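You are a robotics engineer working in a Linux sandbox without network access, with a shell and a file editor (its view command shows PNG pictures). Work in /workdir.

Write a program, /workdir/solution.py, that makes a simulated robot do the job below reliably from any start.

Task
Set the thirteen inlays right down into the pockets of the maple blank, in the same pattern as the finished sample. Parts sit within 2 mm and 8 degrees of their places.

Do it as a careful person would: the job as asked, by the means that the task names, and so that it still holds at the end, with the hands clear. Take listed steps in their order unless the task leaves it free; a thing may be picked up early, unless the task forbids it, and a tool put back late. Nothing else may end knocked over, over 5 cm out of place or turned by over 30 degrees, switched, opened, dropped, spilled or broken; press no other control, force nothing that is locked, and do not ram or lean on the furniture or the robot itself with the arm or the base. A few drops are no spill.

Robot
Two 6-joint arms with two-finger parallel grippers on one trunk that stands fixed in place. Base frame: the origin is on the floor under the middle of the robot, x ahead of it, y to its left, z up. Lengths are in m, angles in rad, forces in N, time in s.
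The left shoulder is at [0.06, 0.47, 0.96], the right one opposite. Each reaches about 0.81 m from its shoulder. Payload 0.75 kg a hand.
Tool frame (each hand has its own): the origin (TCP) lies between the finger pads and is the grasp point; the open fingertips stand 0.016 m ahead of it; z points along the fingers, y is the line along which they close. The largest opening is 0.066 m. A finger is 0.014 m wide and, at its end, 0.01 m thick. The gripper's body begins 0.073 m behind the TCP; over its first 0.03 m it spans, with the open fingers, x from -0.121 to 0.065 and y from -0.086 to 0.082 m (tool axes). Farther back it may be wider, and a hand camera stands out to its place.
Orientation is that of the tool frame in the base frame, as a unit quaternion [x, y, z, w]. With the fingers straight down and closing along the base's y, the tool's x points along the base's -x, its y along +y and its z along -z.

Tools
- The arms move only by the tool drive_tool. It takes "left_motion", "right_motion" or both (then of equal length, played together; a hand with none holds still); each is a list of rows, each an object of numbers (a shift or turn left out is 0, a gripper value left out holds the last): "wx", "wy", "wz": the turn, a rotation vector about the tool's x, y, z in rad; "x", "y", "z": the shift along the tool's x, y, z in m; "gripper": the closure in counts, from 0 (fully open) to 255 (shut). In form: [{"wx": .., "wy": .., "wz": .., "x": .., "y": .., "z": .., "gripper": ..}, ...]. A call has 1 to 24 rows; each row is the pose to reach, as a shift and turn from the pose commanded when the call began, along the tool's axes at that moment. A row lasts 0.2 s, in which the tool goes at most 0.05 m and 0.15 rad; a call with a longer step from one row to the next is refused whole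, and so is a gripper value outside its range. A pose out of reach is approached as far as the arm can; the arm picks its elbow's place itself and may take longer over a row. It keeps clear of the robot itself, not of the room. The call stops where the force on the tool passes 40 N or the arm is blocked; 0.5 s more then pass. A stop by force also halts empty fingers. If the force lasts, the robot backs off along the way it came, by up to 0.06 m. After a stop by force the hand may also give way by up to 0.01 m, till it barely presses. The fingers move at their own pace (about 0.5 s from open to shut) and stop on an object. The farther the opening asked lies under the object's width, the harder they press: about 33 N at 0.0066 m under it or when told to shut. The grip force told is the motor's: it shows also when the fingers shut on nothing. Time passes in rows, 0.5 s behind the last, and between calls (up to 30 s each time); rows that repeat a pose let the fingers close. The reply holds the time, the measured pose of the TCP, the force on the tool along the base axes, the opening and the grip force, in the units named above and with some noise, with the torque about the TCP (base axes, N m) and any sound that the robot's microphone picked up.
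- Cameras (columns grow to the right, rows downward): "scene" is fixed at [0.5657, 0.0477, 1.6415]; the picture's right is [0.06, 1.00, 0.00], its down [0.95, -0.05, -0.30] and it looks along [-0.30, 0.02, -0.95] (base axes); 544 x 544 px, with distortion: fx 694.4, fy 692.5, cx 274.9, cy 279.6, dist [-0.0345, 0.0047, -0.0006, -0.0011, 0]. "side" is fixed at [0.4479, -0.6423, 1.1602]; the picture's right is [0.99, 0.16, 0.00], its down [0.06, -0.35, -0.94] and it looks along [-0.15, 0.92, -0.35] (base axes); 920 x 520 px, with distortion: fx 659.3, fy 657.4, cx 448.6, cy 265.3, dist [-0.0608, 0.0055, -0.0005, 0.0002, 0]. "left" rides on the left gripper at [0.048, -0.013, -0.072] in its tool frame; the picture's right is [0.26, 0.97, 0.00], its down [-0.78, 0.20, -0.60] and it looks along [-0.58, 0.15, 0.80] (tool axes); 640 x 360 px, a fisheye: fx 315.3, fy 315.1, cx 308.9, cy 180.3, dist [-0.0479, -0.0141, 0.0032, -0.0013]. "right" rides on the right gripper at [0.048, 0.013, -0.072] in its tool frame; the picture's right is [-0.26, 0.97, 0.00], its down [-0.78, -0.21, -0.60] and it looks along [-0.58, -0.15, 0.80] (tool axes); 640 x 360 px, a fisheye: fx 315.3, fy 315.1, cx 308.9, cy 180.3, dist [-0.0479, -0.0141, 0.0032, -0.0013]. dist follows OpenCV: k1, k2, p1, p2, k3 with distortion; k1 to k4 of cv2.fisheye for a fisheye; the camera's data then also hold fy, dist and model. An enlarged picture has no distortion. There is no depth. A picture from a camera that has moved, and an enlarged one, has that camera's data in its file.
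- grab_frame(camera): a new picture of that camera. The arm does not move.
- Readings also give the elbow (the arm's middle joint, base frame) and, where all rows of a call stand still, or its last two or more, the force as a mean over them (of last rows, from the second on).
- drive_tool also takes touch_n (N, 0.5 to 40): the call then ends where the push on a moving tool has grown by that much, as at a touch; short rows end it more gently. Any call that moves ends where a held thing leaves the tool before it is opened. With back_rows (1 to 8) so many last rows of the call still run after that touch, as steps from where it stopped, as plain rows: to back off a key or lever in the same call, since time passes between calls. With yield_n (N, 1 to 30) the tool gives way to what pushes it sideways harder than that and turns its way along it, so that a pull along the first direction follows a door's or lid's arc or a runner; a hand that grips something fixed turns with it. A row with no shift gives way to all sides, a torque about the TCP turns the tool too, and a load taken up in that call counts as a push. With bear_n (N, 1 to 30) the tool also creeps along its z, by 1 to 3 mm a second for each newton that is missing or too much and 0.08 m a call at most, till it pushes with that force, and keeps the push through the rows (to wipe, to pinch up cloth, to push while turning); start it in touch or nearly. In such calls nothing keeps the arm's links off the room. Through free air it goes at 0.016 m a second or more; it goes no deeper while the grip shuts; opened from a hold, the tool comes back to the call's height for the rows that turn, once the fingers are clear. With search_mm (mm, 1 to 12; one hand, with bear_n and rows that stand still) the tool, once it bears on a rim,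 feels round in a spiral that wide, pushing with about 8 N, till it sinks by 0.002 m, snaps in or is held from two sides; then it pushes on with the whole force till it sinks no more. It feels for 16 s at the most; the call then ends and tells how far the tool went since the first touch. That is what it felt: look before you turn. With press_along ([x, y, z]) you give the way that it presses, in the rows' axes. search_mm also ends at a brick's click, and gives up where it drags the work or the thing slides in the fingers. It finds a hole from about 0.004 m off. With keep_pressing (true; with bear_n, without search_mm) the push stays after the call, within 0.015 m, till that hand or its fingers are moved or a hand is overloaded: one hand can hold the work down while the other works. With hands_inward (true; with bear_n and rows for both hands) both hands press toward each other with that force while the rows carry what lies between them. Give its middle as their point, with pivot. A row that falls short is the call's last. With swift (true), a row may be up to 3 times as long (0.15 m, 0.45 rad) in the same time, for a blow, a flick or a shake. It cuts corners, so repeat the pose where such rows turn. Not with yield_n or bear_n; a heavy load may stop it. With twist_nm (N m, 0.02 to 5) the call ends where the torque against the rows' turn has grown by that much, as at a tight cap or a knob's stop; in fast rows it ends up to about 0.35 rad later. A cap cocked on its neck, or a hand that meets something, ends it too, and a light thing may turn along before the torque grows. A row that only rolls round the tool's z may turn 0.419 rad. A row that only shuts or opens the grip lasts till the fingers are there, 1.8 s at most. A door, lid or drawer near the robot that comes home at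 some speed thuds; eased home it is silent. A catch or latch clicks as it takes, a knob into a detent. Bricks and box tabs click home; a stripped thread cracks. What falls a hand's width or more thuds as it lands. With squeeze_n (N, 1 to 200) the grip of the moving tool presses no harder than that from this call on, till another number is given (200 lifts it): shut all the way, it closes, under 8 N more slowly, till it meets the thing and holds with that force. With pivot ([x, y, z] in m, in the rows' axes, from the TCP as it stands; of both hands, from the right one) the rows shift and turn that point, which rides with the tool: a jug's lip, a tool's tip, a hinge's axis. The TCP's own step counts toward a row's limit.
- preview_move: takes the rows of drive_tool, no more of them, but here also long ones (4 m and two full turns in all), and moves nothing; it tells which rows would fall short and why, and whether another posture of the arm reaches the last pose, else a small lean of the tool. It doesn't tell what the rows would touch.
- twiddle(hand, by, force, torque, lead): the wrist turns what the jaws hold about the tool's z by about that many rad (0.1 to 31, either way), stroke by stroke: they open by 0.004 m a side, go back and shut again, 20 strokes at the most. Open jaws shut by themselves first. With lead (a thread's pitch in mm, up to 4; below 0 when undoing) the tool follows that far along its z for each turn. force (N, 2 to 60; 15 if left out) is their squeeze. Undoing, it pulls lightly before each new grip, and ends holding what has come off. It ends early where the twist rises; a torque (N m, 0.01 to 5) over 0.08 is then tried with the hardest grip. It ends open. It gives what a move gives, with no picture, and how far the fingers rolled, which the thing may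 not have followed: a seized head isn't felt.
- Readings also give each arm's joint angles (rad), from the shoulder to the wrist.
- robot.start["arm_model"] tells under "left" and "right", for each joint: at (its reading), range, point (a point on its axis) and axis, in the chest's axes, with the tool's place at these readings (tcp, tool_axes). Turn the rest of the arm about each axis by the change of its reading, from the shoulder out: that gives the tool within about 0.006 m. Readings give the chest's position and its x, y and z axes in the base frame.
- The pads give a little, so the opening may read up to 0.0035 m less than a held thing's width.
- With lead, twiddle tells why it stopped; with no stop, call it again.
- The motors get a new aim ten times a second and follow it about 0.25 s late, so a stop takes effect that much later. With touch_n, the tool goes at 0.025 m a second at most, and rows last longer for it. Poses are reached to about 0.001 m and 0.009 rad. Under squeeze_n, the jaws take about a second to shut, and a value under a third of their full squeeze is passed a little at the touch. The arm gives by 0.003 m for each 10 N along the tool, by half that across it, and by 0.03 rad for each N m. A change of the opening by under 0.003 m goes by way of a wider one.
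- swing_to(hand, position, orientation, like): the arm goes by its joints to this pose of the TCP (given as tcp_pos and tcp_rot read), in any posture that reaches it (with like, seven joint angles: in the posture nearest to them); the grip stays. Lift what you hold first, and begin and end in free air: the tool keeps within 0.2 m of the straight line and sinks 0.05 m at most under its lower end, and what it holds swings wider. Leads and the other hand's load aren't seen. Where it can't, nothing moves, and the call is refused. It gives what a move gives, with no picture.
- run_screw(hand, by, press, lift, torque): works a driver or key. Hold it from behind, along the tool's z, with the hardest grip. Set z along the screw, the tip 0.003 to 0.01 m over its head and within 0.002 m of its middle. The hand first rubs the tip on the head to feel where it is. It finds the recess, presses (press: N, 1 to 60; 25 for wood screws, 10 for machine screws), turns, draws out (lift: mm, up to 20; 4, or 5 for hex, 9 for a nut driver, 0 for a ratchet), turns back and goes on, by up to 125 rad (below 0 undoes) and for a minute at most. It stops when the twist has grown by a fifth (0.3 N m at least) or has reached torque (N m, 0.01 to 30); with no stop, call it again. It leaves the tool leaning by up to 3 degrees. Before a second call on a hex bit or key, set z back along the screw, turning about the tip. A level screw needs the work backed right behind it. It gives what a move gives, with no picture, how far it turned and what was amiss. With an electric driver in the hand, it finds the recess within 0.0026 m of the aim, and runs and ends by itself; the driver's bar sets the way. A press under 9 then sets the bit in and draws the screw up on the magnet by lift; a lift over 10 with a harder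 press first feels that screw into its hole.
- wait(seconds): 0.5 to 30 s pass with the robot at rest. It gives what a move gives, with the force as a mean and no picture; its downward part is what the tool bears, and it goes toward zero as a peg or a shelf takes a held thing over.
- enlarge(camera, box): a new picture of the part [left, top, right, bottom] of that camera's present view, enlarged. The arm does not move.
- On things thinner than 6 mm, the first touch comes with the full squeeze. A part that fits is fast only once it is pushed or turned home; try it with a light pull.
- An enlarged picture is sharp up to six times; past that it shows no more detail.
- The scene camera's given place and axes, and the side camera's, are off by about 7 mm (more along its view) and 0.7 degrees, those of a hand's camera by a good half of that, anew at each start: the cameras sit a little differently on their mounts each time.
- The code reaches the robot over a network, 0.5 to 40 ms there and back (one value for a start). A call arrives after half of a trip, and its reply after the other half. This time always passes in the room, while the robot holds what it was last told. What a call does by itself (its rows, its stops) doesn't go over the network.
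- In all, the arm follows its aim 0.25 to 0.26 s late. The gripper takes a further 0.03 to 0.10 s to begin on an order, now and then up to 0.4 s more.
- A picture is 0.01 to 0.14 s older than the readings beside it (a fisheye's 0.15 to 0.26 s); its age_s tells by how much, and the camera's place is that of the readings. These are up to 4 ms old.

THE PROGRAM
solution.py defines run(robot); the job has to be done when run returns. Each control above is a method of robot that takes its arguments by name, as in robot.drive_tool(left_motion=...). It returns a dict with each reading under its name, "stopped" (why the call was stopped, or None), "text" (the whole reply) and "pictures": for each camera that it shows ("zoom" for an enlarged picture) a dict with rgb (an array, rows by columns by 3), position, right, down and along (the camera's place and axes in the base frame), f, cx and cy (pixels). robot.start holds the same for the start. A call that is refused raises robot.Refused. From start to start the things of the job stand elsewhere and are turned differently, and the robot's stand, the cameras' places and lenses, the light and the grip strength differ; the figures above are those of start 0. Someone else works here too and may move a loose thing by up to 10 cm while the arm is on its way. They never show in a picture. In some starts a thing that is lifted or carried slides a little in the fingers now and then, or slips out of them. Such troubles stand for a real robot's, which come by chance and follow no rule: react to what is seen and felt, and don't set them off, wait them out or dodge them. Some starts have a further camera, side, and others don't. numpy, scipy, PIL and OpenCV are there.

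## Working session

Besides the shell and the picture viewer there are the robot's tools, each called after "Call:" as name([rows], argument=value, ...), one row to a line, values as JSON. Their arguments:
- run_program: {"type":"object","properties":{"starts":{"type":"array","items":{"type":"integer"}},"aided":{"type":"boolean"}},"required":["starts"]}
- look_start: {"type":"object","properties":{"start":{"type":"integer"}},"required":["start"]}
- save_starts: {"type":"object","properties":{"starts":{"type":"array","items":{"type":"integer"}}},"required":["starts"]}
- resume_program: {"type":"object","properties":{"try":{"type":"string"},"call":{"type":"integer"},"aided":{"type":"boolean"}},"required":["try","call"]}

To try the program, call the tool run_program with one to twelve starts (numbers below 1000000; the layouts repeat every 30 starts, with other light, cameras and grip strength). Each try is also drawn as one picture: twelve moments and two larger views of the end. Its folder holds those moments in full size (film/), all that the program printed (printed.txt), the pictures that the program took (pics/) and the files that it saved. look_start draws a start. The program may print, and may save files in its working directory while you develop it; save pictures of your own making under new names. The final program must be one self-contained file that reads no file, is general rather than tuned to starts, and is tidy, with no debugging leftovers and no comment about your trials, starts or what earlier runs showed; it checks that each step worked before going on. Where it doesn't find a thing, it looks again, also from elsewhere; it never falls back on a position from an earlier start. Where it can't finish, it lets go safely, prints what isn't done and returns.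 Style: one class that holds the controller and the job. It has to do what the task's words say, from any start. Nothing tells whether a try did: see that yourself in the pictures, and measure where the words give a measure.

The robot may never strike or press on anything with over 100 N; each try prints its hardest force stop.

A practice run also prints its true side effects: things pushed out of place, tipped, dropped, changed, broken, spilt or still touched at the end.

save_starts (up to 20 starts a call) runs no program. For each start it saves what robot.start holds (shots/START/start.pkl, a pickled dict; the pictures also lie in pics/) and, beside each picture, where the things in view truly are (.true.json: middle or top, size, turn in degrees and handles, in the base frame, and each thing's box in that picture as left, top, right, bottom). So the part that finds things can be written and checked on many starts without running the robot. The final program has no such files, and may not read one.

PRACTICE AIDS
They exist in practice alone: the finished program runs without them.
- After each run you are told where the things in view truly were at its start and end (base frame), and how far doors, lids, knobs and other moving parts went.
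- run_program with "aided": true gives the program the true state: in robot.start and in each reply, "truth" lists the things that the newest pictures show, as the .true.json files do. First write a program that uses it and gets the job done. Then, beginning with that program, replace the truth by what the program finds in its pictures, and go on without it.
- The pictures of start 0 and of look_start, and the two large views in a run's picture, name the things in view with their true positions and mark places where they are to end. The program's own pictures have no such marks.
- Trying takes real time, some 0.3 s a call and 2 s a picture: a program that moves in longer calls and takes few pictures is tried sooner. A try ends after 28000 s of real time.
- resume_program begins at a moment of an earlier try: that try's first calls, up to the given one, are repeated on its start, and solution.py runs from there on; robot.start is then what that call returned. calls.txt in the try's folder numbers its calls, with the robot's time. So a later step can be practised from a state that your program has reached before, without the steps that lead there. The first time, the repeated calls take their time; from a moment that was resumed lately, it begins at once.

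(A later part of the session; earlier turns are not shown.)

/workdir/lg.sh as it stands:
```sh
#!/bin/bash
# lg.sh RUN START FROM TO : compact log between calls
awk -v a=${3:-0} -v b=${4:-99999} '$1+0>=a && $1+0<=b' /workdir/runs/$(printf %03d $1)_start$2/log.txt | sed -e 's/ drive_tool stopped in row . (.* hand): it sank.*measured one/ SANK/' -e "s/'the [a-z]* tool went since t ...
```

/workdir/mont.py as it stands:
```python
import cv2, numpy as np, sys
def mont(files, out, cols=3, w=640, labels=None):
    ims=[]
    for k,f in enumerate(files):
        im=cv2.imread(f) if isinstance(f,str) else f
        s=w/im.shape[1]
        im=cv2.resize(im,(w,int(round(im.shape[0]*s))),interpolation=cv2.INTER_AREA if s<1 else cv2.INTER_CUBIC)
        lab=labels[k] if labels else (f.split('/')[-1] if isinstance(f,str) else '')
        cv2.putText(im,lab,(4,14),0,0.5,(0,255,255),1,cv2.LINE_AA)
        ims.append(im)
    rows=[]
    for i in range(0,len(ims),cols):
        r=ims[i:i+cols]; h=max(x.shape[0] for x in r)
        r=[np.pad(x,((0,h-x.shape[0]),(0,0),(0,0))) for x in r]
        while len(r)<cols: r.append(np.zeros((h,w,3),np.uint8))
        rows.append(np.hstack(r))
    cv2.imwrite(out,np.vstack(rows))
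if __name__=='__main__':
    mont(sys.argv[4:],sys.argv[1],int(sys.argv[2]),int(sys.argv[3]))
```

```bash
cd /workdir; awk '$1>=200 && $1<=300' runs/035_start368/log.txt | grep -v "blank pic" | cut -c1-190 | head -50; echo ...; awk '$1>=440 && $1<=710' runs/035_start368/log.txt | grep -E "dot|MISHAP|assume|fingers" | cut -c1-170 | head -50
```

```text
 200   432   HOME 3 pic 61 s0.93 c1.00 n54 i0.74 [-0.2 -0.1 0.1 |0.2 0.4 0.0]
 200   432 plan 5 red dot (548.9 -215.5 753.5) t0 y149 s0.95 cost 0.6 right w12 slant 36>36 roll -0 seat
 203   441    found pic 62 red dot (548.3 -219.1 753.5) t0 y163 s0.88
 203   441 plan 5 red dot (548.3 -219.1 753.5) t0 y163 s0.88 cost 0.6 right w12 slant 36>36 roll 0 seat
 207   458    track pic 63 s0.83 c1.00 n40 [-0.3 3.6 -0.1 |-0.0 0.1 0.0] z 753.4
 210   461    track pic 64 s0.80 c1.00 n40 [0.0 -0.7 -0.1 |-0.0 0.0 0.1] z 753.3
 211   463    fingers 0.0 -> 11.0 hand (549.9 -210.7 758.4)
 214   468    held pic 65 True s0.78 c1.00 n38 first [-0.5 -0.0 -0.0 |0.0 -0.1 0.1] o11.0
 214   468   off (-0.0 -2.6 18.5) tilt 0.6 q [0.49 1.03 0.8  0.49 0.97 2.04]
 216   472    held pic 66 True s0.74 c1.00 n37 first [0.3 0.0 -0.3 |-0.0 0.0 0.0] o11.0
 216   472   off (0.4 1.2 14.2) tilt 19.5 q [0.55 0.86 1.25 0.71 0.43 1.61]
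 217   477   ENTER dot 5 right sl37 tilt13 wend0 down35 pull35 aim (-1.5 0.0 0.0) F [-6.  2.  4.]
 218   477   RESULT (3.1 1.0 4.3) tilt 0.7 q [0.49 1.06 0.81 0.52 0.92 2.  ]
 220   479    held pic 68 True s0.77 c1.00 n37 first [-0.2 0.0 0.2 |0.0 -0.2 0.1] o11.0
 220   479   off (1.1 3.4 13.1) tilt 0.4 q [0.49 1.05 0.78 0.51 0.96 2.03]
 222   482    held pic 69 True s0.77 c1.00 n37 first [0.5 -0.1 -0.3 |-0.1 0.2 -0.3] o11.0
 222   482   off (2.1 -0.3 19.7) tilt 20.1 q [0.59 0.88 1.12 0.22 0.56 2.07]
 224   484    held pic 70 True s0.81 c1.00 n37 first [-0.1 -0.0 -0.0 |0.1 -0.2 0.2] o11.0
 224   484   off (0.2 -0.9 13.6) tilt 19.0 q [0.59 0.89 1.1  0.21 0.59 2.09]
 225   486   ! drive_tool stopped in row 7 (right hand): the held thing left the tool; the commanded pose is now the measured one ['heard: thud']
 225   486 MISHAP the right arm stopped: stopped in row 7 (right hand): the held thing left the tool; the commanded pose is now the measured one
 229   497   OUT 5 pic 71 s0.30 c0.00 n45 i0.28 [0.2 1.3 2.9 |-16.9 -1.5 0.3]
 231   501   OUT 5 pic 72 s0.40 c0.00 n53 i0.26 [-0.1 -0.3 4.0 |2.9 -1.7 -0.1]
 233   507   OUT 5 pic 73 s0.31 c0.00 n33 i0.25 [-2.0 0.1 2.4 |-0.9 -20.6 0.1]
 233   507 MISHAP the red dot does not sit in its pocket
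 242   512 overview pic 74 cast [-0.0619  0.0584]
 242   512    found pic 74 purple diamond (483.4 131.6 746.5) t0 y-169 s0.82
 242   512    found pic 74 teal bar (545.6 -112.5 753.5) t0 y-98 s0.89
 242   512    found pic 74 red arrow (535.6 107.1 747.0) t90 y-91 s0.78
 242   512    found pic 74 teal lozenge (438.7 -29.4 746.6) t1 y-172 s0.70
 242   512    found pic 74 red dot (672.8 -63.1 746.0) t90 y93 s0.78
 242   512    found pic 74 red dot (544.3 -61.1 753.5) t0 y170 s0.90
 242   512    found pic 74 black bar (423.9 36.0 746.5) t0 y132 s0.61
 242   512    found pic 74 black dot (499.3 -35.3 747.9) t18 y-109 s0.68
 242   512 survey 8 lacking set()
 242   512 plan 8 black bar (423.9 36.0 746.5) t0 y132 s0.61 cost 5.6 right w8 slant 43>43 roll -9 seat
 242   512 plan 10 teal bar (545.6 -112.5 753.5) t0 y-98 s0.89 cost 4.7 right w22 slant 30>30 roll 0 rest (529.6 -2.4 753.5) t0
 242   512 plan 12 red arrow (535.6 107.1 747.0) t90 y-91 s0.78 cost 7.7 left w13 slant 15>15 roll 0 rest (509.3 47.5 754.0) t90
 245   530    found pic 75 teal bar (543.6 -112.1 753.5) t0 y-98 s0.94
 245   530    found pic 75 black bar (575.8 -106.7 750.0) t49 y-71 s0.65
 245   530 plan 10 teal bar (543.6 -112.1 753.5) t0 y-98 s0.94 cost 4.6 right w22 slant 30>30 roll 0 rest (529.6 -2.4 753.5) t0
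 247   538    track pic 76 s0.95 c1.00 n90 [1.8 0.4 0.1 |-0.0 0.0 -0.5] z 753.6
 252   545    track pic 77 s0.93 c1.00 n91 [0.5 0.5 -0.0 |-0.0 -0.0 -0.1] z 753.6
 253   547    fingers 0.0 -> 21.0 hand (550.0 -111.3 758.9)
 257   555    held pic 78 True s0.84 c1.00 n91 first [0.5 -0.2 -0.3 |0.2 0.4 -0.1] o21.0
 260   559    fingers 34.0 -> 34.1 hand (531.6 2.6 758.6)
 263   566    found pic 79 teal bar (525.8 -2.9 753.5) t0 y160 s0.95
 263   566 plan 10 teal bar (525.8 -2.9 753.5) t0 y160 s0.95 cost 2.7 left w8 slant 42>42 roll 0 seat
 269   585    track pic 80 s0.84 c1.00 n77 [4.4 -1.6 0.1 |0.1 -0.0 0.0] z 753.7
 272   589    track pic 81 s0.77 c1.00 n77 [-0.4 0.4 0.1 |-0.0 0.0 -0.3] z 753.7
...
 445   974    fingers 27.1 -> 27.2 hand (508.7 48.0 752.0)
 456   995    fingers 0.0 -> 14.1 hand (515.3 46.5 758.1)
 469  1028    fingers 27.1 -> 27.1 hand (611.7 4.0 793.0)
 473  1040 plan 5 red dot (672.8 -63.1 746.0) t90 y-87 s0.78 cost inf
 478  1054    found pic 138 red dot (671.7 -64.7 746.0) t90 y93 s0.82
 478  1054 plan 5 red dot (671.7 -64.7 746.0) t90 y93 s0.82 cost inf
 478  1054 MISHAP the red dot cannot be reached
 487  1066    found pic 139 red dot (672.8 -63.1 746.0) t90 y93 s0.78
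 487  1066    found pic 139 red dot (546.3 -60.5 753.5) t0 y150 s0.88
 487  1066 survey 3 lacking {('red', 'dot')}
 487  1066 plan 5 red dot (672.8 -63.1 746.0) t90 y93 s0.78 cost inf
 493  1066    found pic 140 red dot (672.8 -63.1 746.0) t90 y-87 s0.78
 493  1066    found pic 140 red dot (546.4 -60.4 753.5) t0 y170 s0.89
 493  1066 survey 3 lacking {('red', 'dot')}
 495  1085    found pic 141 red dot (544.4 -57.0 753.5) t0 y170 s0.97
 504  1105    found pic 144 red dot (546.0 -62.7 753.5) t0 y170 s0.98
 504  1105    found pic 144 red dot (672.4 -65.5 746.0) t90 y-88 s0.68
 507  1115    found pic 145 red dot (545.6 -60.4 753.5) t0 y-70 s0.98
 509  1121    found pic 146 red dot (544.3 -59.6 753.5) t0 y170 s0.98
 511  1129    found pic 147 red dot (544.0 -63.7 753.5) t0 y80 s0.98
 513  1133    found pic 148 red dot (669.1 -69.3 746.0) t90 y96 s0.80
 515  1138    found pic 149 red dot (671.2 -68.0 746.0) t90 y177 s0.64
 515  1138 SEARCHED 1 3 lacking {('red', 'dot')}
 515  1138 plan 5 red dot (671.2 -68.0 746.0) t90 y177 s0.64 cost inf
 523  1148    found pic 150 red dot (672.8 -63.1 746.0) t90 y-87 s0.78
 523  1148    found pic 150 red dot (546.3 -60.5 753.5) t0 y170 s0.87
 523  1148 survey 3 lacking {('red', 'dot')}
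 525  1158    found pic 151 red dot (660.0 82.8 746.0) t90 y-3 s0.59
 525  1158 plan 5 red dot (546.3 -60.5 753.5) t0 y170 s0.87 cost 0.8 right w12 slant 36>36 roll -0 seat
 530  1169    found pic 152 red dot (545.3 -63.0 753.5) t0 y149 s0.95
 530  1169 plan 5 red dot (545.3 -63.0 753.5) t0 y149 s0.95 cost 0.7 right w12 slant 36>36 roll -0 seat
 538  1186    fingers 0.0 -> 11.0 hand (553.1 -56.7 758.3)
 547  1215   ENTER dot 5 right sl37 tilt13 wend0 down35 pull35 aim (-1.5 0.0 0.0) F [-10.   2.   5.]
 549  1216    fingers 24.0 -> 24.1 hand (613.2 -84.2 792.7)
 563  1243    fingers 0.0 -> 23.7 hand (441.1 -25.2 751.0)
 571  1262    fingers 36.8 -> 36.6 hand (611.7 -56.3 792.4)
 574  1267 plan 7 red dot (660.0 82.8 746.0) t90 y-3 s0.59 cost inf
 581  1286 MISHAP the red dot is not where it was seen
 590  1291    found pic 168 red dot (672.8 -63.1 746.0) t90 y93 s0.78
 590  1291 survey 1 lacking {('red', 'dot')}
 590  1291 plan 7 red dot (672.8 -63.1 746.0) t90 y93 s0.78 cost inf
 596  1291    found pic 169 red dot (672.8 -63.1 746.0) t90 y-87 s0.78
 596  1291 survey 1 lacking {('red', 'dot')}
 607  1323    found pic 173 red dot (671.7 -65.0 746.0) t90 y94 s0.90
 615  1342    found pic 177 red dot (673.8 -64.1 746.0) t90 y-85 s0.84
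 617  1347    found pic 178 red dot (669.8 -65.8 746.0) t90 y169 s0.66
 617  1347 SEARCHED 1 1 lacking {('red', 'dot')}
 617  1347 plan 7 red dot (669.8 -65.8 746.0) t90 y169 s0.66 cost inf
 625  1356    found pic 179 red dot (672.8 -63.1 746.0) t90 y-87 s0.78
 625  1356 survey 1 lacking {('red', 'dot')}
```

```bash
cd /workdir; ./lg.sh 35 374 37 215 | grep -E "plan|ENTER|RESULT|PRESS|MISHAP|fingers|!" | cut -c1-130 | head -60; echo; ./lg.sh 35 374 1282 1367 | cut -c1-130 | head -50
```

```text
 37 62 plan 2 teal bar (560.7 -51.1 743.9) t90 y-99 s0.76 cost 5.3 right w22 slant 48>33 roll -0 rest (515.7 -22.0 753.9) t9
 37 62 plan 4 black bar (423.5 -157.5 746.5) t0 y54 s0.80 cost 5.1 right w8 slant 42>43 roll 0 seat
 37 62 plan 8 black bar (432.8 218.7 746.5) t0 y117 s0.84 cost 0.7 left w8 slant 36>36 roll 0 seat
 40 98 plan 8 black bar (431.8 217.6 746.5) t0 y-64 s0.81 cost 0.6 left w8 slant 36>36 roll -0 seat
 46 108 fingers 0.0 -> 6.9 hand (430.1 224.5 749.9)
 53 126 ENTER bar 8 left sl35 tilt13 wend0 down34 pull9 aim (-1.5 -0.0 0.0) F [-13. 1. 8.]
 54 126 RESULT (1.4 -0.8 3.7) tilt 0.2
 56 132 PRESS sway1.8
 57 132 RESULT (1.6 -0.8 4.5) tilt 0.6
 64 145 ENTER bar 8 left sl36 tilt13 wend0 down34 pull9 aim (-2.1 0.3 0.0) F [-12. 1. 6.]
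 65 145 RESULT (1.3 -1.0 3.7) tilt 0.3
 67 151 PRESS sway1.8
 68 151 RESULT (2.6 -1.1 7.0) tilt 1.4
 73 161 ENTER bar 8 left sl36 tilt13 wend0 down35 pull10 aim (-3.0 0.7 0.0) F [-12. 1. 6.]
 74 161 RESULT (1.1 0.3 5.3) tilt 0.2
 81 174 ENTER bar 8 left sl36 tilt13 wend0 down75 pull100 aim (-3.3 0.5 0.0) F [-10. 1. 6.]
 82 174 RESULT (1.4 -0.8 3.8) tilt 0.7
 84 180 PRESS sway1.8
 85 180 RESULT (1.7 -0.4 3.5) tilt 0.8
 92 193 ENTER bar 8 left sl36 tilt13 wend0 down35 pull10 aim (-3.4 0.6 0.0) F [-13. -0. 7.]
 93 193 RESULT (1.7 -0.1 5.5) tilt 0.6
 100 205 ENTER bar 8 left sl36 tilt13 wend0 down74 pull100 aim (-3.5 0.5 0.0) F [-13. 2. 7.]
 101 205 RESULT (1.6 -0.6 3.8) tilt 0.3
 103 211 PRESS sway1.8
 104 211 RESULT (1.6 -0.5 3.9) tilt 0.9
 111 224 ENTER bar 8 left sl36 tilt13 wend0 down35 pull10 aim (-3.4 0.6 0.0) F [-12. 0. 8.]
 112 224 RESULT (1.5 0.4 5.5) tilt 0.6
 113 226 MISHAP the black bar does not go into its pocket
 119 236 fingers 20.0 -> 19.9 hand (503.0 39.1 762.8)
 128 242 plan 2 teal bar (560.7 -51.1 743.9) t90 y-99 s0.76 cost 5.3 right w22 slant 48>33 roll -0 rest (515.7 -22.0 753.9) t9
 128 242 plan 4 black bar (423.5 -157.5 746.5) t0 y54 s0.79 cost 4.7 right w8 slant 42>43 roll 0 seat
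 128 242 plan 10 teal bar (527.4 20.2 753.5) t0 y-100 s0.89 cost 1.3 left w8 slant 27>24 roll 11 seat
 131 263 plan 10 teal bar (526.3 17.0 753.5) t0 y-100 s0.97 cost 1.2 left w8 slant 27>24 roll 11 seat
 152 296 fingers 0.0 -> 7.0 hand (535.5 4.7 757.7)
 161 317 ENTER bar 10 left sl25 tilt13 wend0 down39 pull14 aim (-1.5 0.0 0.0) F [-6. 1. 8.]
 162 317 RESULT (4.5 -2.2 6.7) tilt 0.9
 169 330 ENTER bar 10 left sl26 tilt13 wend0 down39 pull14 aim (-3.1 0.8 0.0) F [-4. 1. 4.]
 170 330 RESULT (5.5 -2.1 6.9) tilt 0.9
 175 340 ENTER bar 10 left sl25 tilt13 wend0 down101 pull76 aim (-3.3 1.0 0.0) F [-6. -0. 4.]
 176 340 RESULT (2.0 1.1 6.6) tilt 0.6
 183 352 ENTER bar 10 left sl24 tilt13 wend0 down39 pull14 aim (-3.5 0.5 0.0) F [-15. 0. 10.]
 184 352 RESULT (-2.0 -1.0 4.7) tilt 0.1
 186 358 PRESS sway1.8
 187 358 RESULT (-1.1 -0.5 4.8) tilt 0.9
 194 372 ENTER bar 10 left sl25 tilt13 wend0 down80 pull105 aim (-3.1 0.7 0.0) F [-14. 1. 9.]
 195 372 RESULT (-1.2 -0.7 6.3) tilt 0.3
 202 389 ENTER bar 10 left sl25 tilt13 wend0 down100 pull75 aim (-2.6 1.0 0.0) F [-7. 0. 4.]
 203 389 RESULT (0.9 1.4 6.7) tilt 0.4
 210 405 ENTER bar 10 left sl25 tilt13 wend0 down40 pull15 aim (-3.0 0.5 0.0) F [-14. 2. 7.]
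 211 405 RESULT (-1.5 -0.7 4.4) tilt 0.4
 213 411 PRESS sway1.8
 214 411 RESULT (-0.8 -0.4 4.4) tilt 0.6
 215 413 MISHAP the teal bar does not go into its pocket

1282 2664 blank pic 434 8 True s0.91 n287 [3.1 6.1 0.4 |-0.1 -0.1 0.0]
1282 2664 HOME 8 pic 434 s0.94 c1.00 n36 i0.88 [-0.0 0.1 0.2 |-0.2 0.2 0.6]
1282 2664 plan 7 red dot (550.8 75.2 753.5) t0 y120 s0.92 cost 2.6 left w12 slant 42>45 roll -0 seat
1283 2671 ~ ['stops so far: 1, the hardest at 40 N']
1284 2676 ~ ['stops so far: 1, the hardest at 40 N']
1285 2676 found pic 435 red dot (542.1 74.3 753.5) t0 y171 s0.84
1285 2676 plan 7 red dot (542.1 74.3 753.5) t0 y171 s0.84 cost 2.6 left w12 slant 42>45 roll 0 seat
1286 2684 ~ ['stops so far: 1, the hardest at 40 N']
1287 2684 track pic 436 s0.88 c1.00 n42 [0.7 -0.7 -0.1 |-0.0 -0.0 -0.1] z 753.5
1288 2686 ~ ['stops so far: 1, the hardest at 40 N']
1289 2687 ~ ['stops so far: 1, the hardest at 40 N']
1290 2689 ~ ['stops so far: 1, the hardest at 40 N']
1291 2689 track pic 437 s0.88 c0.89 n42 [-0.3 -0.6 -0.0 |-0.0 -0.0 0.0] z 753.4
1292 2690 ~ ['stops so far: 1, the hardest at 40 N']
1292 2690 fingers 0.0 -> 10.5 hand (543.7 67.4 759.1)
1293 2692 ~ ['stops so far: 1, the hardest at 40 N']
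1294 2696 ~ ['stops so far: 1, the hardest at 40 N']
1295 2696 held pic 438 True s0.80 c0.51 n35 SLID(0.23) [0.1 2.5 0.8 |-0.4 -1.1 -1.1] o10.5
1295 2696 blank pic 438 7 True s0.87 n304 [-6.2 -6.5 -1.8 |-0.0 -0.3 0.3]
1295 2696 off (4.9 2.7 20.8) tilt 3.3
1296 2701 ~ ['stops so far: 1, the hardest at 40 N']
1297 2701 held pic 439 True s0.81 c0.70 n35 first [0.1 0.1 0.1 |-0.0 -0.1 -0.1] o10.5
1297 2701 blank pic 439 7 True s0.89 n301 [0.6 -0.7 0.6 |0.2 -0.1 0.3]
1297 2701 off (-0.7 0.8 10.7) tilt 18.7
1298 2703 ~ ['stops so far: 1, the hardest at 40 N']
1299 2703 held pic 440 True s0.81 c0.68 n35 first [0.2 0.0 -0.1 |0.0 0.1 0.2] o10.8
1299 2703 blank pic 440 7 True s0.89 n304 [0.4 0.8 -0.5 |0.2 -0.1 0.2]
1299 2703 off (0.9 -1.5 13.3) tilt 19.8
1300 2708 ~ ['stops so far: 1, the hardest at 40 N']
1300 2708 ENTER dot 7 left sl44 tilt13 wend0 down29 pull29 aim (-1.5 -0.0 0.0) F [-16. 1. 7.]
1301 2708 blank pic 441 7 True s0.93 n198 [0.8 -0.3 0.1 |0.2 -0.5 -0.1]
1301 2708 RESULT (0.1 0.5 3.7) tilt 0.4
1302 2714 ~ ['stops so far: 1, the hardest at 40 N']
1303 2715 ~ ['stops so far: 1, the hardest at 40 N']
1303 2715 PRESS sway1.8
1304 2715 blank pic 442 7 True s0.93 n208 [2.1 -0.1 -0.2 |-0.1 -0.3 -0.1]
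1304 2715 RESULT (0.0 0.5 3.1) tilt 1.6
1305 2716 ~ ['stops so far: 1, the hardest at 40 N']
1306 2716 held pic 443 True s0.77 c0.99 n34 first [0.0 0.0 -0.2 |0.0 -0.2 0.1] o10.8
1306 2716 blank pic 443 7 True s0.91 n223 [-1.1 -0.1 0.0 |0.1 -0.3 -0.1]
1306 2716 off (-0.1 -0.8 15.1) tilt 1.6
1307 2720 ~ ['stops so far: 1, the hardest at 40 N']
1308 2720 held pic 444 True s0.80 c1.00 n33 first [0.1 -0.0 -0.0 |-0.0 0.1 -0.2] o10.9
1308 2720 blank pic 444 7 True s0.89 n307 [-0.8 -2.1 0.8 |0.2 -0.2 0.1]
1308 2720 off (0.9 -0.9 17.0) tilt 19.4
1309 2722 ~ ['stops so far: 1, the hardest at 40 N']
1310 2722 held pic 445 True s0.80 c1.00 n33 first [0.0 0.1 -0.1 |-0.0 -0.0 -0.0] o10.8
1310 2722 blank pic 445 7 True s0.90 n293 [0.6 0.0 1.1 |-0.0 -0.3 0.1]
1310 2722 off (-1.4 -0.3 11.8) tilt 19.5
1311 2727 ~ ['stops so far: 1, the hardest at 40 N']
```

```bash
cd /workdir; sed -n 1,26p src/m_job.py; sed -n 126,186p src/m_job.py; cat src/d_arm.py | sed -n 1,111p
```

```text
# ---------------------------------------------------------------- the job

ZERO_SD = np.array([1.0, 0.3, 0.5, 2.2, 2.2, 2.0]) * DEG    # how far the joints' readings may be off
FLEX_SD = np.r_[np.full(3, 0.7 * MM), np.full(3, 0.4 * DEG)]  # what else is off, and changes with the posture
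SQUEEZE, PAD_GIVE = 25, 1.1 * MM
SLIDE = 0.4                                                 # how far the tips slide outward for each length pressed in
MOST_TRIES, MOST_FAILURES, MOST_SETBACKS, MOST_SEARCHES, MOST_MISHAPS = 7, 7, 8, 8, 70
OUT_OF_TURN = 10                                            # the cost of filling a pocket before its turn
AWKWARD = 5                                                 # a plan that costs more is not tried twice as it is
BLANK_SLIDES = np.array([-32, -18, 0, 15]) * MM             # how far the blank may be slid from its place, across
LANE = -70 * MM                                             # where inlays are carried along, across from the blank
SLIDING_LAG = 7 * MM                                        # how far the hand trails its command then
HEADINGS, LEANS = pairings(np.arange(-8, 9) * 15 * DEG, np.arange(-2, 9) * 7 * DEG)


class Mishap(Exception):
    """A step did not work out."""


class InlaySetter:
    """Controls both arms and sets the inlays.

    A Kalman filter holds the errors of both arms (joint zeros and flex) and the place of the blank; each picture
    of the blank from a hand's camera improves them.
    """


    # ------------------------------------------------------------ moving

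    def send(self, arm, commands, opening=None, **options):
        """Drives the arm through joint commands, in as many rows and calls as that needs."""
        rows = [arm.command]
        for command in commands:
            step = gap(hand_at(arm.side, rows[-1]) @ TCP, hand_at(arm.side, command) @ TCP)
            count = 1 + int(max(np.linalg.norm(step[:3]) / 0.04, np.linalg.norm(step[3:]) / 0.125))
            rows += list(np.linspace(rows[-1], command, count + 1)[1:])
        grip = {} if opening is None else {'gripper': float(np.clip(255 * (1 - opening / WIDEST), 0, 255))}
        for first in range(1, len(rows), 24):
            batch, origin = rows[first:first + 24], inverse(hand_at(arm.side, arm.command) @ TCP)
            motion = [dict(zip(('x', 'y', 'z', 'wx', 'wy', 'wz'),
                               twist(origin @ hand_at(arm.side, row) @ TCP).tolist()), **grip) for row in batch]
            reply = self.call('drive_tool', **{arm.side + '_motion': motion}, **options)
            self.take_readings(reply)
            arm.command = batch[-1]
            if reply['stopped']:
                arm.command, arm.doubt = arm.joints, 5.0
                raise Mishap(f"the {arm.side} arm stopped: {reply['stopped']}")

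    def follow(self, arm, path, free=True, **options):
        """Leads the joints along a path, commanding them ahead by their sag and friction.

        Rows are relative, so what the joints miss in free air is put down to the command that the next rows start from.
        """
        commands, last = [], arm.joints
        arm.doubt += 0.1 + 8 * np.abs(path[-1] - last).max()
        for joints in path:
            arm.direction = np.where(np.abs(joints - last) > 0.0007, np.sign(joints - last), arm.direction)
            commands.append(joints - SAG + arm.direction * STICTION)
            last = joints
        self.send(arm, commands, **options)
        if free:
            arm.doubt /= 1 + arm.doubt
            arm.command = arm.command + arm.doubt * (arm.joints - last)

    def line(self, arm, end, step=8 * MM):
        start = self.hand(arm)
        span = gap(start, end)
        count = 1 + int(max(np.linalg.norm(span[:3]) / step, np.linalg.norm(span[3:]) / (6 * step)))
        return [self.posture(arm, between(start, end, (k + 1) / count)) for k in range(count)]

    def run_up(self, arm, hand):
        """Postures that bring each joint to this pose from the same side every time, as on the way down."""
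        joints, above = self.posture(arm, hand), self.posture(arm, backed_off(hand, 3 * MM))
        behind = above - 0.003 * np.sign(joints - above + 0.0003)
        return [behind, behind, behind, joints, joints]

    def settle(self, arm, hand, across, height=np.inf):
        """Brings the hand to a pose nearby, several times if need be, till it is within these bounds of it."""
        for _ in range(5):
            miss = gap(hand, self.hand(arm))
            if (np.linalg.norm(miss[:2]) < across and abs(miss[2]) < min(height, 2 * across)
                    and np.abs(miss[3:]).max() < 1.2 * DEG):
                break
            self.follow(arm, self.line(arm, backed_off(hand, 3 * MM))[:-1] + self.run_up(arm, hand))

    def withdraw(self, arm, distance, **options):
        self.follow(arm, self.line(arm, backed_off(self.hand(arm), distance), 4 * MM), **options)
# ---------------------------------------------------------------- the arms

SIDES = ('left', 'right')
SHOULDERS = {'left': np.array([0.06, 0.47, 0.96]), 'right': np.array([0.06, -0.47, 0.96])}
JOINT_SIGNS = {'left': np.array([-1, 1, 1, -1, 1, -1]), 'right': np.ones(6)}
UPPER_ARM, FOREARM, HAND = np.array([0.06, 0, 0.3]), 0.3, np.array([0, 0, 0.216])
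TCP = shift(0, 0, -0.016)
LINKS = [('z', np.zeros(3)), ('y', UPPER_ARM), ('y', UP * FOREARM), ('z', np.zeros(3)), ('y', np.zeros(3)),
         ('z', HAND)]
SAG = np.array([0, 22, -8, 0, 15, 0]) / 1000            # where the joints rest, relative to their command
STICTION = np.array([4.2, 12, 7, 2.2, 2.5, 5.2]) / 1000  # how far they trail it while they move
WIDEST = 66 * MM


def chain(side, joints):
    """The hand's pose, and the shift and turn of the hand for a radian of each joint."""
    at, axes, points = shift(SHOULDERS[side]), [], []
    for (axis, link), angle in zip(LINKS, joints):
        axes.append(at[:3, 'xyz'.index(axis)])
        points.append(at[:3, 3])
        at = at @ about(axis, angle) @ shift(link)
    return at, np.c_[np.cross(axes, at[:3, 3] - np.array(points)), axes].T


def hand_at(side, joints):
    return chain(side, joints)[0]


def joints_for(side, hands):
    """The joint angles, elbow up, for hand poses; an elbow angle near 0.2 means that the pose is out of reach."""
    wrist = hands[..., :3, 3] - hands[..., :3, :3] @ HAND - SHOULDERS[side]
    upper, kink = np.linalg.norm(UPPER_ARM), np.arctan2(UPPER_ARM[0], UPPER_ARM[2])
    bend = np.arccos(np.clip(((wrist ** 2).sum(-1) - upper ** 2 - FOREARM ** 2) / (2 * upper * FOREARM), -1, 1))
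    waist = np.arctan2(wrist[..., 1], wrist[..., 0])
    shoulder = (np.arctan2(np.hypot(wrist[..., 0], wrist[..., 1]), wrist[..., 2]) - kink
                - np.arctan2(FOREARM * np.sin(bend), upper + FOREARM * np.cos(bend)))
    elbow = bend + kink
    forearm = Rotation.from_euler('ZY', np.stack([waist, shoulder + elbow], -1)).as_matrix()
    rest = np.swapaxes(forearm, -1, -2) @ hands[..., :3, :3]
    return np.stack([waist, shoulder, elbow, np.arctan2(rest[..., 1, 2], rest[..., 0, 2]),
                     np.arccos(np.clip(rest[..., 2, 2], -1, 1)), np.arctan2(rest[..., 2, 1], -rest[..., 2, 0])], -1)


def strain(joints):
    """How near postures come to the joints' limits or to a straight elbow or wrist; infinite if too near."""
    hard = np.array([[-1.9, -1.2, 0.48, -2.8, 0.3, -2.85], [1.9, 1.19, 2.8, 2.8, 2.05, 2.85]])
    soft = np.array([[-1.6, -0.9, 0.92, -2.2, 0.55, -2.3], [1.6, 1.05, 2.5, 2.2, 1.8, 2.3]])
    shares = np.maximum((joints[..., None, :] - soft) / (hard - soft), 0).max(-2)
    return np.where(shares.max(-1) < 1, 1.2 * (shares ** 2).sum(-1), np.inf)


def joints_to(side, joints, place):
    """The posture with the same wrist angles that brings the fingertips nearest to a place, above all in height."""
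    joints = np.array(joints)
    for _ in range(8):
        at, rates = chain(side, joints)
        miss = place - at[:3, 3]
        step = np.linalg.solve(rates[:3, :3].T @ rates[:3, :3] + 1e-3 * np.eye(3), rates[:3, :3].T @ miss)
        joints[:3] += np.clip(step, -0.3, 0.3)
        joints[2] = max(joints[2], 0.45)
        if np.abs(miss).max() < 0.3 * MM:
            break
    at, rates = chain(side, joints)
    joints[1] += (place[2] - at[2, 3]) / rates[2, 1]
    return joints


def outward(side, at):
    """The level direction from the shoulder to a pose."""
    return unit((at[:3, 3] - SHOULDERS[side]) * [1, 1, 0])


def between(a, b, share):
    return moved(a, gap(a, b) * share)


def leaning(place, heading, lean):
    """A hand pose whose fingers point down and lean toward the heading, with the camera on the side behind."""
    return shift(place) @ about('z', heading) @ about('y', np.pi - lean)


def taper(sign, *ends):
    """A part of a finger, between two sections: each gives its span in x and in y, and its z, in millimetres."""
    return frustum(*(np.array([[x1, y0, z], [x1, y1, z], [x0, y1, z], [x0, y0, z]]) * [MM, sign * MM, MM]
                     for x0, x1, y0, y1, z in ends), step=1.0)


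# The fingers as they look; their pads, which are what touches things, are blunter.
FINGER_SECTIONS = [((-1.2, 8.8, 0, 1.65, 0), (-18.1, 18.5, 4.3, 23.9, -50)),
                   ((-18, 19, 3.8, 80, -50), (-34, 25, 5, 80, -70))]
FINGERS = [(sign, taper(sign, *ends)) for sign in (-1, 1) for ends in FINGER_SECTIONS]
FINGER_RIM = np.array([[14.6, 15.0, -30], [8.8, 1.65, 0], [8.8, 0, 0], [-1.2, 0, 0], [-16.4, 3.9, -45]]) * MM
PAD_HALF_WIDTH, PAD_THICKNESS = 7 * MM, 10 * MM
CAMERA_MOUNTS = {'left': untwist([0.0484, -0.0127, -0.088, -0.5438, -0.4184, 1.2642]),
                 'right': untwist([0.0484, 0.0127, -0.088, -0.4483, -0.5823, 1.7592])}


def fingers(hand, opening):
    return [(solid, hand @ shift(0, sign * opening / 2, 0)) for sign, solid in FINGERS]


def finger_edges(opening):
    """The outline of the open fingertips, as the hand's camera sees it."""
    rows = []
    for sign in (-1, 1):
        rim = (FINGER_RIM + [0, opening / 2, 0]) * [1, sign, 1]
        for a, b, outward in zip(rim, rim[1:], ([1, 0, 0], [1, 0, 0], [0, -sign, 0], [0, -sign, 0])):
            rows += [np.r_[point, unit(b - a), outward] for point in beads(a, b, 0.4 * MM)]
    points, tangents, outward = np.split(np.array(rows), 3, axis=1)
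    ones = np.ones(len(points))
    return Record(points=points, tangents=tangents, outward=outward, brighter=ones, rim=ones > 0, blur=ones * 0.05 * MM)
```

```bash
cd /workdir; ./lg.sh 35 374 0 60 | grep -vE "~|found|plan" | cut -c1-150 | head -50; ./lg.sh 35 374 215 722 | grep -E "ENTER|RESULT|MISHAP|SLID|HOME" | cut -c1-110 | head -70; sed -n 337,347p src/m_job.py;  sed -n 421,437p src/m_job.py
```

```text
 3 4 assume blank [ 0.5985 0.0272 -0.0175]
 5 9 fingertips left True 0.78 [-3.2 1.9 2.6 |-0.0 0.0 0.7]
 7 13 blank pic 2 8 True s0.93 n787 [9.3 8.1 -4.8 |0.3 0.2 -2.7]
 9 17 blank pic 3 8 True s0.91 n343 [1.6 -1.0 0.1 |-0.3 -1.0 0.1]
 11 20 blank pic 4 11 True s0.82 n265 [-3.4 -1.1 -2.4 |-0.3 -0.4 0.0]
 13 25 blank pic 5 11 True s0.90 n332 [-1.6 2.6 -0.0 |-0.5 0.0 -0.2]
 15 28 blank pic 6 8 True s0.93 n378 [0.9 0.5 0.4 |-0.1 0.1 -0.1]
 15 28 calibrated left cast [ 0.0075 -0.0156] [-0.4877 -0.3826 -0.1744 0.8072 0.4447 -3.5346] blank [ 0.6064 0.0341 -0.0123]
 19 37 fingertips right True 0.92 [1.3 -0.7 -0.6 |-0.1 0.1 0.2]
 21 41 blank pic 8 3 True s0.92 n638 [-3.0 1.8 0.1 |-1.2 -0.4 3.4]
 23 46 blank pic 9 3 True s0.90 n389 [-1.4 1.5 -1.8 |-0.4 0.6 0.4]
 25 49 blank pic 10 1 True s0.91 n274 [0.8 -0.7 -0.2 |0.1 0.1 0.2]
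 27 54 blank pic 11 1 True s0.89 n332 [0.1 1.0 -0.2 |0.3 -0.2 0.3]
 29 58 blank pic 12 3 True s0.90 n368 [-0.6 0.0 -0.1 |0.0 0.1 0.2]
 29 58 calibrated right cast [-0.0535 0.0274] [-0.5475 0.0305 -0.2221 0.4702 -0.019 2.466 ] blank [ 0.606 0.0326 -0.0047]
 37 62 overview pic 13 cast [0.0136 0.0134]
 37 62 sample 13 rbtpbrtrbptbr [0.7266 0.0307 0.2048]
 37 62 order [[1], [2], [], [2, 4], [], [4], [5], [6, 8], [], [8, 10], [], [10], [11]]
 37 62 survey 14 lacking set()
 42 103 track pic 15 s0.92 c1.00 n76 [-0.5 2.6 -0.3 |0.0 0.1 0.7] z 746.2
 45 106 track pic 16 s0.90 c0.99 n76 [-0.1 -0.1 -0.2 |-0.0 0.0 -0.1] z 746.0
 46 108 fingers 0.0 -> 6.9 hand (430.1 224.5 749.9)
 50 117 held pic 17 True s0.80 c1.00 n46 SLID(0.16) [-0.6 4.2 1.7 |-2.8 0.8 -4.3] o6.9
 50 117 blank pic 17 8 True s0.76 n181 [-2.3 -5.1 -0.1 |-0.0 -0.6 -0.2]
 50 117 off (2.9 0.9 15.6) tilt 4.5
 52 121 held pic 18 True s0.83 c1.00 n44 first [0.6 0.1 0.3 |-0.2 -0.0 0.7] o6.9
 52 121 blank pic 18 8 True s0.75 n237 [-0.4 -2.5 0.6 |-0.8 -0.4 -0.4]
 52 121 off (1.4 0.3 14.3) tilt 18.7
 53 126 ENTER bar 8 left sl35 tilt13 wend0 down34 pull9 aim (-1.5 -0.0 0.0) F [-13. 1. 8.]
 54 126 blank pic 19 8 True s0.75 n239 [0.6 1.5 -0.7 |-0.5 -0.5 -0.1]
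 54 126 RESULT (1.4 -0.8 3.7) tilt 0.2
 56 132 PRESS sway1.8
 57 132 blank pic 20 8 True s0.71 n236 [-0.9 0.1 -0.4 |0.0 -0.1 0.0]
 57 132 RESULT (1.6 -0.8 4.5) tilt 0.6
 59 134 held pic 21 True s0.80 c1.00 n45 first [-0.2 -0.1 -0.3 |0.2 -0.0 -0.9] o6.9
 59 134 blank pic 21 8 True s0.70 n213 [0.1 -0.1 0.4 |-0.2 -0.2 -0.0]
 59 134 off (0.8 -1.8 14.0) tilt 0.5
 215 413 MISHAP the teal bar does not go into its pocket
 245 487 held pic 88 True s0.83 c1.00 n45 SLID(0.22) [-1.1 4.1 -1.9 |-2.8 -0.3 -6.0] o7.2
 248 498 ENTER bar 8 left sl38 tilt13 wend5 down37 pull12 aim (-1.5 -0.0 0.0) F [-6. 1. 6.]
 249 498 RESULT (4.4 -1.8 6.7) tilt 5.1
 256 511 ENTER bar 8 left sl38 tilt13 wend0 down37 pull12 aim (-3.1 0.6 0.0) F [-8. 1. 4.]
 257 511 RESULT (4.2 -0.8 6.4) tilt 0.9
 264 525 ENTER bar 8 left sl38 tilt13 wend0 down37 pull12 aim (-3.4 0.7 0.0) F [-8. 1. 6.]
 265 525 RESULT (3.1 -0.9 6.6) tilt 0.7
 272 538 ENTER bar 8 left sl37 tilt13 wend0 down77 pull102 aim (-3.4 0.7 0.0) F [-7. 1. 5.]
 273 538 RESULT (3.3 -1.7 6.9) tilt 0.8
 280 552 ENTER bar 8 left sl38 tilt13 wend0 down37 pull12 aim (-3.4 1.0 0.0) F [-7. 1. 5.]
 281 552 RESULT (4.1 -1.0 6.7) tilt 0.6
 288 565 ENTER bar 8 left sl37 tilt13 wend0 down77 pull102 aim (-3.4 0.9 0.0) F [-4. 1. 5.]
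 289 565 RESULT (3.4 -0.6 7.0) tilt 0.9
 291 567 held pic 111 True s0.71 c1.00 n46 SLID(0.68) [3.5 -0.3 -3.3 |0.2 -0.3 0.7] o6.9
 291 567 MISHAP the black bar sits badly in the fingers
 318 633 held pic 117 True s0.85 c1.00 n59 SLID(0.14) [1.0 3.3 -2.5 |-1.7 0.3 -1.6] o7.0
 323 646 ENTER bar 10 left sl25 tilt13 wend0 down42 pull17 aim (-1.5 0.0 0.0) F [-12. 2. 9.]
 324 646 RESULT (-0.6 -0.9 6.3) tilt 0.7
 331 658 ENTER bar 10 left sl24 tilt13 wend0 down42 pull17 aim (-1.3 0.3 0.0) F [-11. 0. 10.]
 332 658 RESULT (-0.7 -0.9 6.4) tilt 0.4
 339 671 ENTER bar 10 left sl25 tilt13 wend0 down43 pull18 aim (-1.0 0.7 0.0) F [-8. -0. 6.]
 340 671 RESULT (4.5 -1.3 6.7) tilt 0.8
 345 681 ENTER bar 10 left sl24 tilt13 wend0 down97 pull72 aim (-2.6 1.1 0.0) F [-11. -0. 3.]
 346 681 RESULT (-1.0 -0.8 6.3) tilt 0.2
 353 694 ENTER bar 10 left sl25 tilt13 wend0 down83 pull108 aim (-2.2 1.4 0.0) F [-7. 1. 6.]
 354 694 RESULT (2.9 -2.8 6.7) tilt 1.0
 361 706 ENTER bar 10 left sl24 tilt13 wend0 down43 pull18 aim (-2.8 2.1 0.0) F [-16. 1. 9.]
 362 706 RESULT (-1.6 -0.7 4.8) tilt 0.4
 365 712 RESULT (-0.9 -0.3 4.9) tilt 0.5
 370 722 ENTER bar 10 left sl24 tilt13 wend0 down84 pull109 aim (-2.5 2.2 0.0) F [-13. 1. 7.]
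 371 722 RESULT (-0.6 -0.6 6.2) tilt 0.2
 372 724 MISHAP the teal bar does not go into its pocket
 405 802 MISHAP the right arm stopped: stopped in row 6 (right hand): the force on the tool passed its limit a
 428 861 held pic 153 True s0.85 c1.00 n45 SLID(0.14) [1.2 4.0 -0.8 |-3.1 -0.7 -5.3] o6.8
 431 872 ENTER bar 8 left sl37 tilt13 wend0 down39 pull14 aim (-1.5 -0.0 0.0) F [-12. 0. 7.]
 432 872 RESULT (1.3 -0.8 5.2) tilt 0.3
 437 883 ENTER bar 8 left sl37 tilt13 wend0 down39 pull14 aim (-1.9 0.3 0.0) F [-14. 1. 6.]
 438 883 RESULT (1.1 0.2 5.8) tilt 0.7
 443 895 ENTER bar 8 left sl36 tilt13 wend0 down39 pull14 aim (-2.3 0.2 0.0) F [-10. 1. 7.]
 444 895 RESULT (1.0 0.0 5.8) tilt 0.3
 451 908 ENTER bar 8 left sl37 tilt13 wend0 down79 pull104 aim (-2.7 0.2 0.0) F [-11. 0. 7.]
 452 908 RESULT (1.0 -1.0 5.2) tilt 0.4
 459 922 ENTER bar 8 left sl37 tilt13 wend0 down39 pull14 aim (-3.1 0.6 0.0) F [-15. 1. 8.]
 460 922 RESULT (1.4 -0.8 6.2) tilt 0.4
 465 934 ENTER bar 8 left sl37 tilt13 wend0 down79 pull104 aim (-3.4 0.8 0.0) F [-9. 1. 6.]
 466 934 RESULT (0.9 -1.0 5.6) tilt 0.4
 473 947 ENTER bar 8 left sl36 tilt13 wend0 down40 pull14 aim (-3.3 1.0 0.0) F [-12. 1. 7.]
 474 947 RESULT (1.6 -0.7 7.4) tilt 0.5
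 475 949 MISHAP the black bar does not go into its pocket
 509 1044 MISHAP the black bar sits badly in the fingers
 537 1108 held pic 188 True s0.79 c1.00 n58 SLID(0.23) [1.1 3.2 -2.2 |-1.3 0.5 -1.9] o6.9
 540 1119 ENTER bar 10 left sl31 tilt13 wend0 down44 pull19 aim (-1.5 0.0 0.0) F [-16. 1. 10.]
 541 1119 RESULT (-1.9 -1.0 4.8) tilt 0.4
 544 1125 RESULT (-1.3 -0.7 5.1) tilt 0.6
 551 1137 ENTER bar 10 left sl31 tilt13 wend0 down95 pull70 aim (-1.1 0.2 0.0) F [-6. -1. 4.]
 552 1137 RESULT (2.1 0.2 6.4) tilt 0.6
 559 1150 ENTER bar 10 left sl31 tilt13 wend0 down45 pull19 aim (-1.8 0.1 0.0) F [-14. 0. 9.]
 560 1150 RESULT (-1.7 -0.8 4.5) tilt 0.3
 563 1156 RESULT (-1.0 -0.4 4.7) tilt 0.6
 570 1168 ENTER bar 10 left sl31 tilt13 wend0 down95 pull70 aim (-1.4 0.3 0.0) F [-7. -0. 4.]
 571 1168 RESULT (1.1 0.8 6.3) tilt 0.2
 578 1181 ENTER bar 10 left sl31 tilt13 wend0 down45 pull20 aim (-1.8 -0.0 0.0) F [-15. 2. 8.]
 579 1181 RESULT (-1.2 -0.6 4.3) tilt 0.5
 582 1187 RESULT (-0.7 -0.4 4.1) tilt 0.4
 591 1207 ENTER bar 10 left sl32 tilt13 wend0 down85 pull110 aim (-1.6 0.1 0.0) F [-2. 1. 3.]
 592 1207 RESULT (3.6 -3.2 6.1) tilt 1.2
 599 1224 ENTER bar 10 left sl32 tilt13 wend0 down95 pull70 aim (-2.8 1.2 0.0) F [-7. -0. 4.]
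 600 1224 RESULT (1.6 1.5 6.0) tilt 0.4
 601 1225 MISHAP the teal bar does not go into its pocket
    def find_own_fingertips(self, arm):
        """Measures where the hand's camera sits, from the outline of the open fingers."""
        given, edges = inverse(CAMERA_MOUNTS[arm.side]), finger_edges(arm.opening)
        picture = self.look(arm, carry(self.hand(arm), [0, 0, -0.01]), 0.12)
        guess = slide(picture, [shift(0, 0, z * MM) @ given for z in (0, -4, 4, -8, 8)], lambda _: edges, 14 * MM,
                      0.6 * MM)
        fit = fit_pose(picture, guess, lambda _: edges, spread(8 * MM, 0.1 * DEG), [2 * MM, 1 * MM, 0.5 * MM], given)
        if fit.support > 0.6:
            arm.mount = inverse(fit.at)
        return fit.support > 0.6

    def calibrate(self, arm):
        """Measures the arm's errors on the blank, from afar and then closely in several postures."""
        outer = len(POCKETS) - 2 if arm.side == 'left' else 1
        inner, inward = (outer + 6) // 2, -np.sign(SHOULDERS[arm.side][1])
        for place in ([0.4, -0.14 * inward, 0.93], [0.45, -0.1 * inward, 0.9], [0.36, -0.2 * inward, 0.96]):
            self.travel(arm, leaning(place, 0, 0.3), opening=WIDEST)
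            if self.find_own_fingertips(arm):
                break
        if not any(self.sight_blank(arm, pocket, 0.05, 8 * DEG) for pocket in (inner, outer, 6)):
            raise Mishap(f'the {arm.side} hand does not see the blank')
        pictures = []
        for pocket, heading, lean in ((inner, 0.7, 0.2), (outer, 1.7, 0), (outer, -0.6, 0.1), (inner, 0.4, 0.7)):
            _, picture = self.view(self.mouth(pocket), 0.135, 0.13, [arm], heading * inward, lean)
            if self.fit_blank(arm, picture, pocket, 12 * MM):
                pictures.append(picture)
        self.casts[arm.side] = colour_cast(pictures, self.blank, MAPLE)
```

```bash
cd /workdir; cat v.py; python3 v.py 35 374 2 3 441 440; python3 -c "
import cv2;im=cv2.imread('/tmp/m.png');print(im.shape)"; grep -h "fingertips" runs/03[145]_*/log.txt | awk '{print $6}' | sort | uniq -c
```

```text
# v.py RUN START pics...  -> /tmp/m.png
import sys,cv2,numpy as np
from mont import mont
run,st=sys.argv[1:3]; a=sys.argv[3:]; crop=1.0; raw=False
if a[0].startswith('c'): crop=float(a[0][1:]); a=a[1:]
if a[0]=='raw': raw=True; a=a[1:]
ims=[]
for n in a:
    d=f'/workdir/runs/{int(run):03d}_start{st}'
    if raw:
        import pickle; im=cv2.imdecode(pickle.load(open(f'{d}/k{int(n):03d}.pkl','rb'))['rgb'],1)[:,:,::-1]; im=(255*(im/255.)**.7).astype(np.uint8)
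    else: im=cv2.imread(f'{d}/v{int(n):03d}.jpg')
    h,w=im.shape[:2]; m=int((1-crop)/2*h); k=int((1-crop)/2*w); ims.append(im[m:h-m,k:w-k].copy())
n=len(ims); cols=min(n,4) if n!=6 else 3
mont(ims,'/tmp/m.png',cols,{1:900,2:600,3:480}.get(cols,380),a)
(380, 1520, 3)
      1 0.78
      1 0.84
      2 0.85
      2 0.86
      1 0.87
      3 0.88
      3 0.89
     11 0.90
      7 0.91
     14 0.92
      8 0.93
      6 0.94
     10 0.95
      2 0.96
      1 0.97
```

View /tmp/m.png

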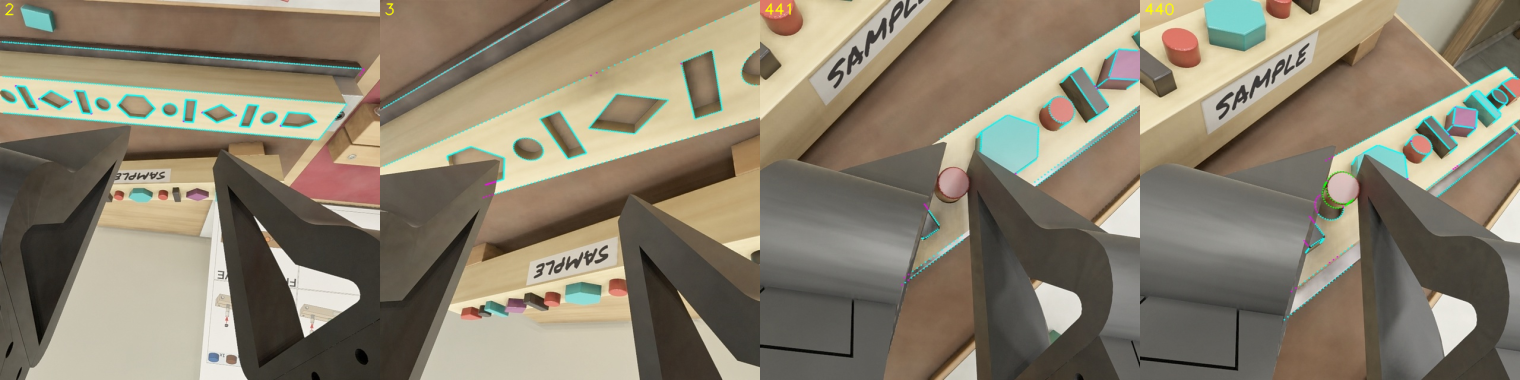

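```bash
cd /workdir; python3 v.py 35 374 1 7; grep -h "fingertips" runs/0[23]*/log.txt | sed 's/.*fingertips//' | sort -k3 | head -8; grep -h "fingertips" runs/0[23]*/log.txt | sed 's/.*\[//;s/|.*//' | python3 -c "
import sys,numpy as np
a=np.array([l.split() for l in sys.stdin],float); print(len(a),a.mean(0),a.std(0),np.abs(a).max(0))"; sed -n 256,272p src/m_job.py
```

```text
 right True 0.63 [0.5 -8.8 1.8 |0.0 0.1 -0.0]
 left True 0.78 [-3.2 1.9 2.6 |-0.0 0.0 0.7]
 right True 0.84 [-0.6 -0.2 -7.6 |0.3 0.0 -0.4]
 left True 0.85 [-2.8 -0.4 0.7 |0.2 -0.0 0.1]
 left True 0.85 [2.9 -3.0 -6.5 |0.2 0.1 0.1]
 left True 0.85 [5.4 -3.3 -4.4 |0.0 0.1 0.1]
 left True 0.86 [-0.8 -0.1 -3.6 |-0.4 0.1 0.6]
 left True 0.86 [-0.8 -0.2 -3.6 |-0.4 0.1 0.6]
208 [-0.12451923 -0.16682692 -0.93173077] [3.38643004 2.23165718 4.07698193] [10.7  8.8 10. ]
    # ------------------------------------------------------------ looking

    def look(self, arm, target, width):
        """An enlarged picture, by the hand's camera, of about this width round a point."""
        hand, lens = self.hand(arm), arm.lens
        seen = carry(inverse(hand @ arm.mount), target)
        angle = np.arctan2(np.hypot(*seen[:2]), seen[2])
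        middle = [lens['cx'], lens['cy']] + lens['f'] * angle * (1 + lens['dist'][0] * angle ** 2) * unit(seen[:2])
        size = np.array(lens['rgb'].shape[1::-1])
        half = int(np.clip(lens['f'] * np.arctan2(width / 2, np.linalg.norm(seen)), 54, size.min() / 2))
        middle = np.clip(middle, half, size - half).astype(int)
        reply = self.call('enlarge', camera=arm.side, box=np.r_[middle - half, middle + half].tolist())
        picture = as_picture(reply['pictures']['zoom'])
        picture.at, picture.cast = hand @ arm.mount, self.casts[arm.side]
        block(picture, fingers(hand, arm.held.width + 0.2 * MM if arm.held else arm.opening))
        return picture
```

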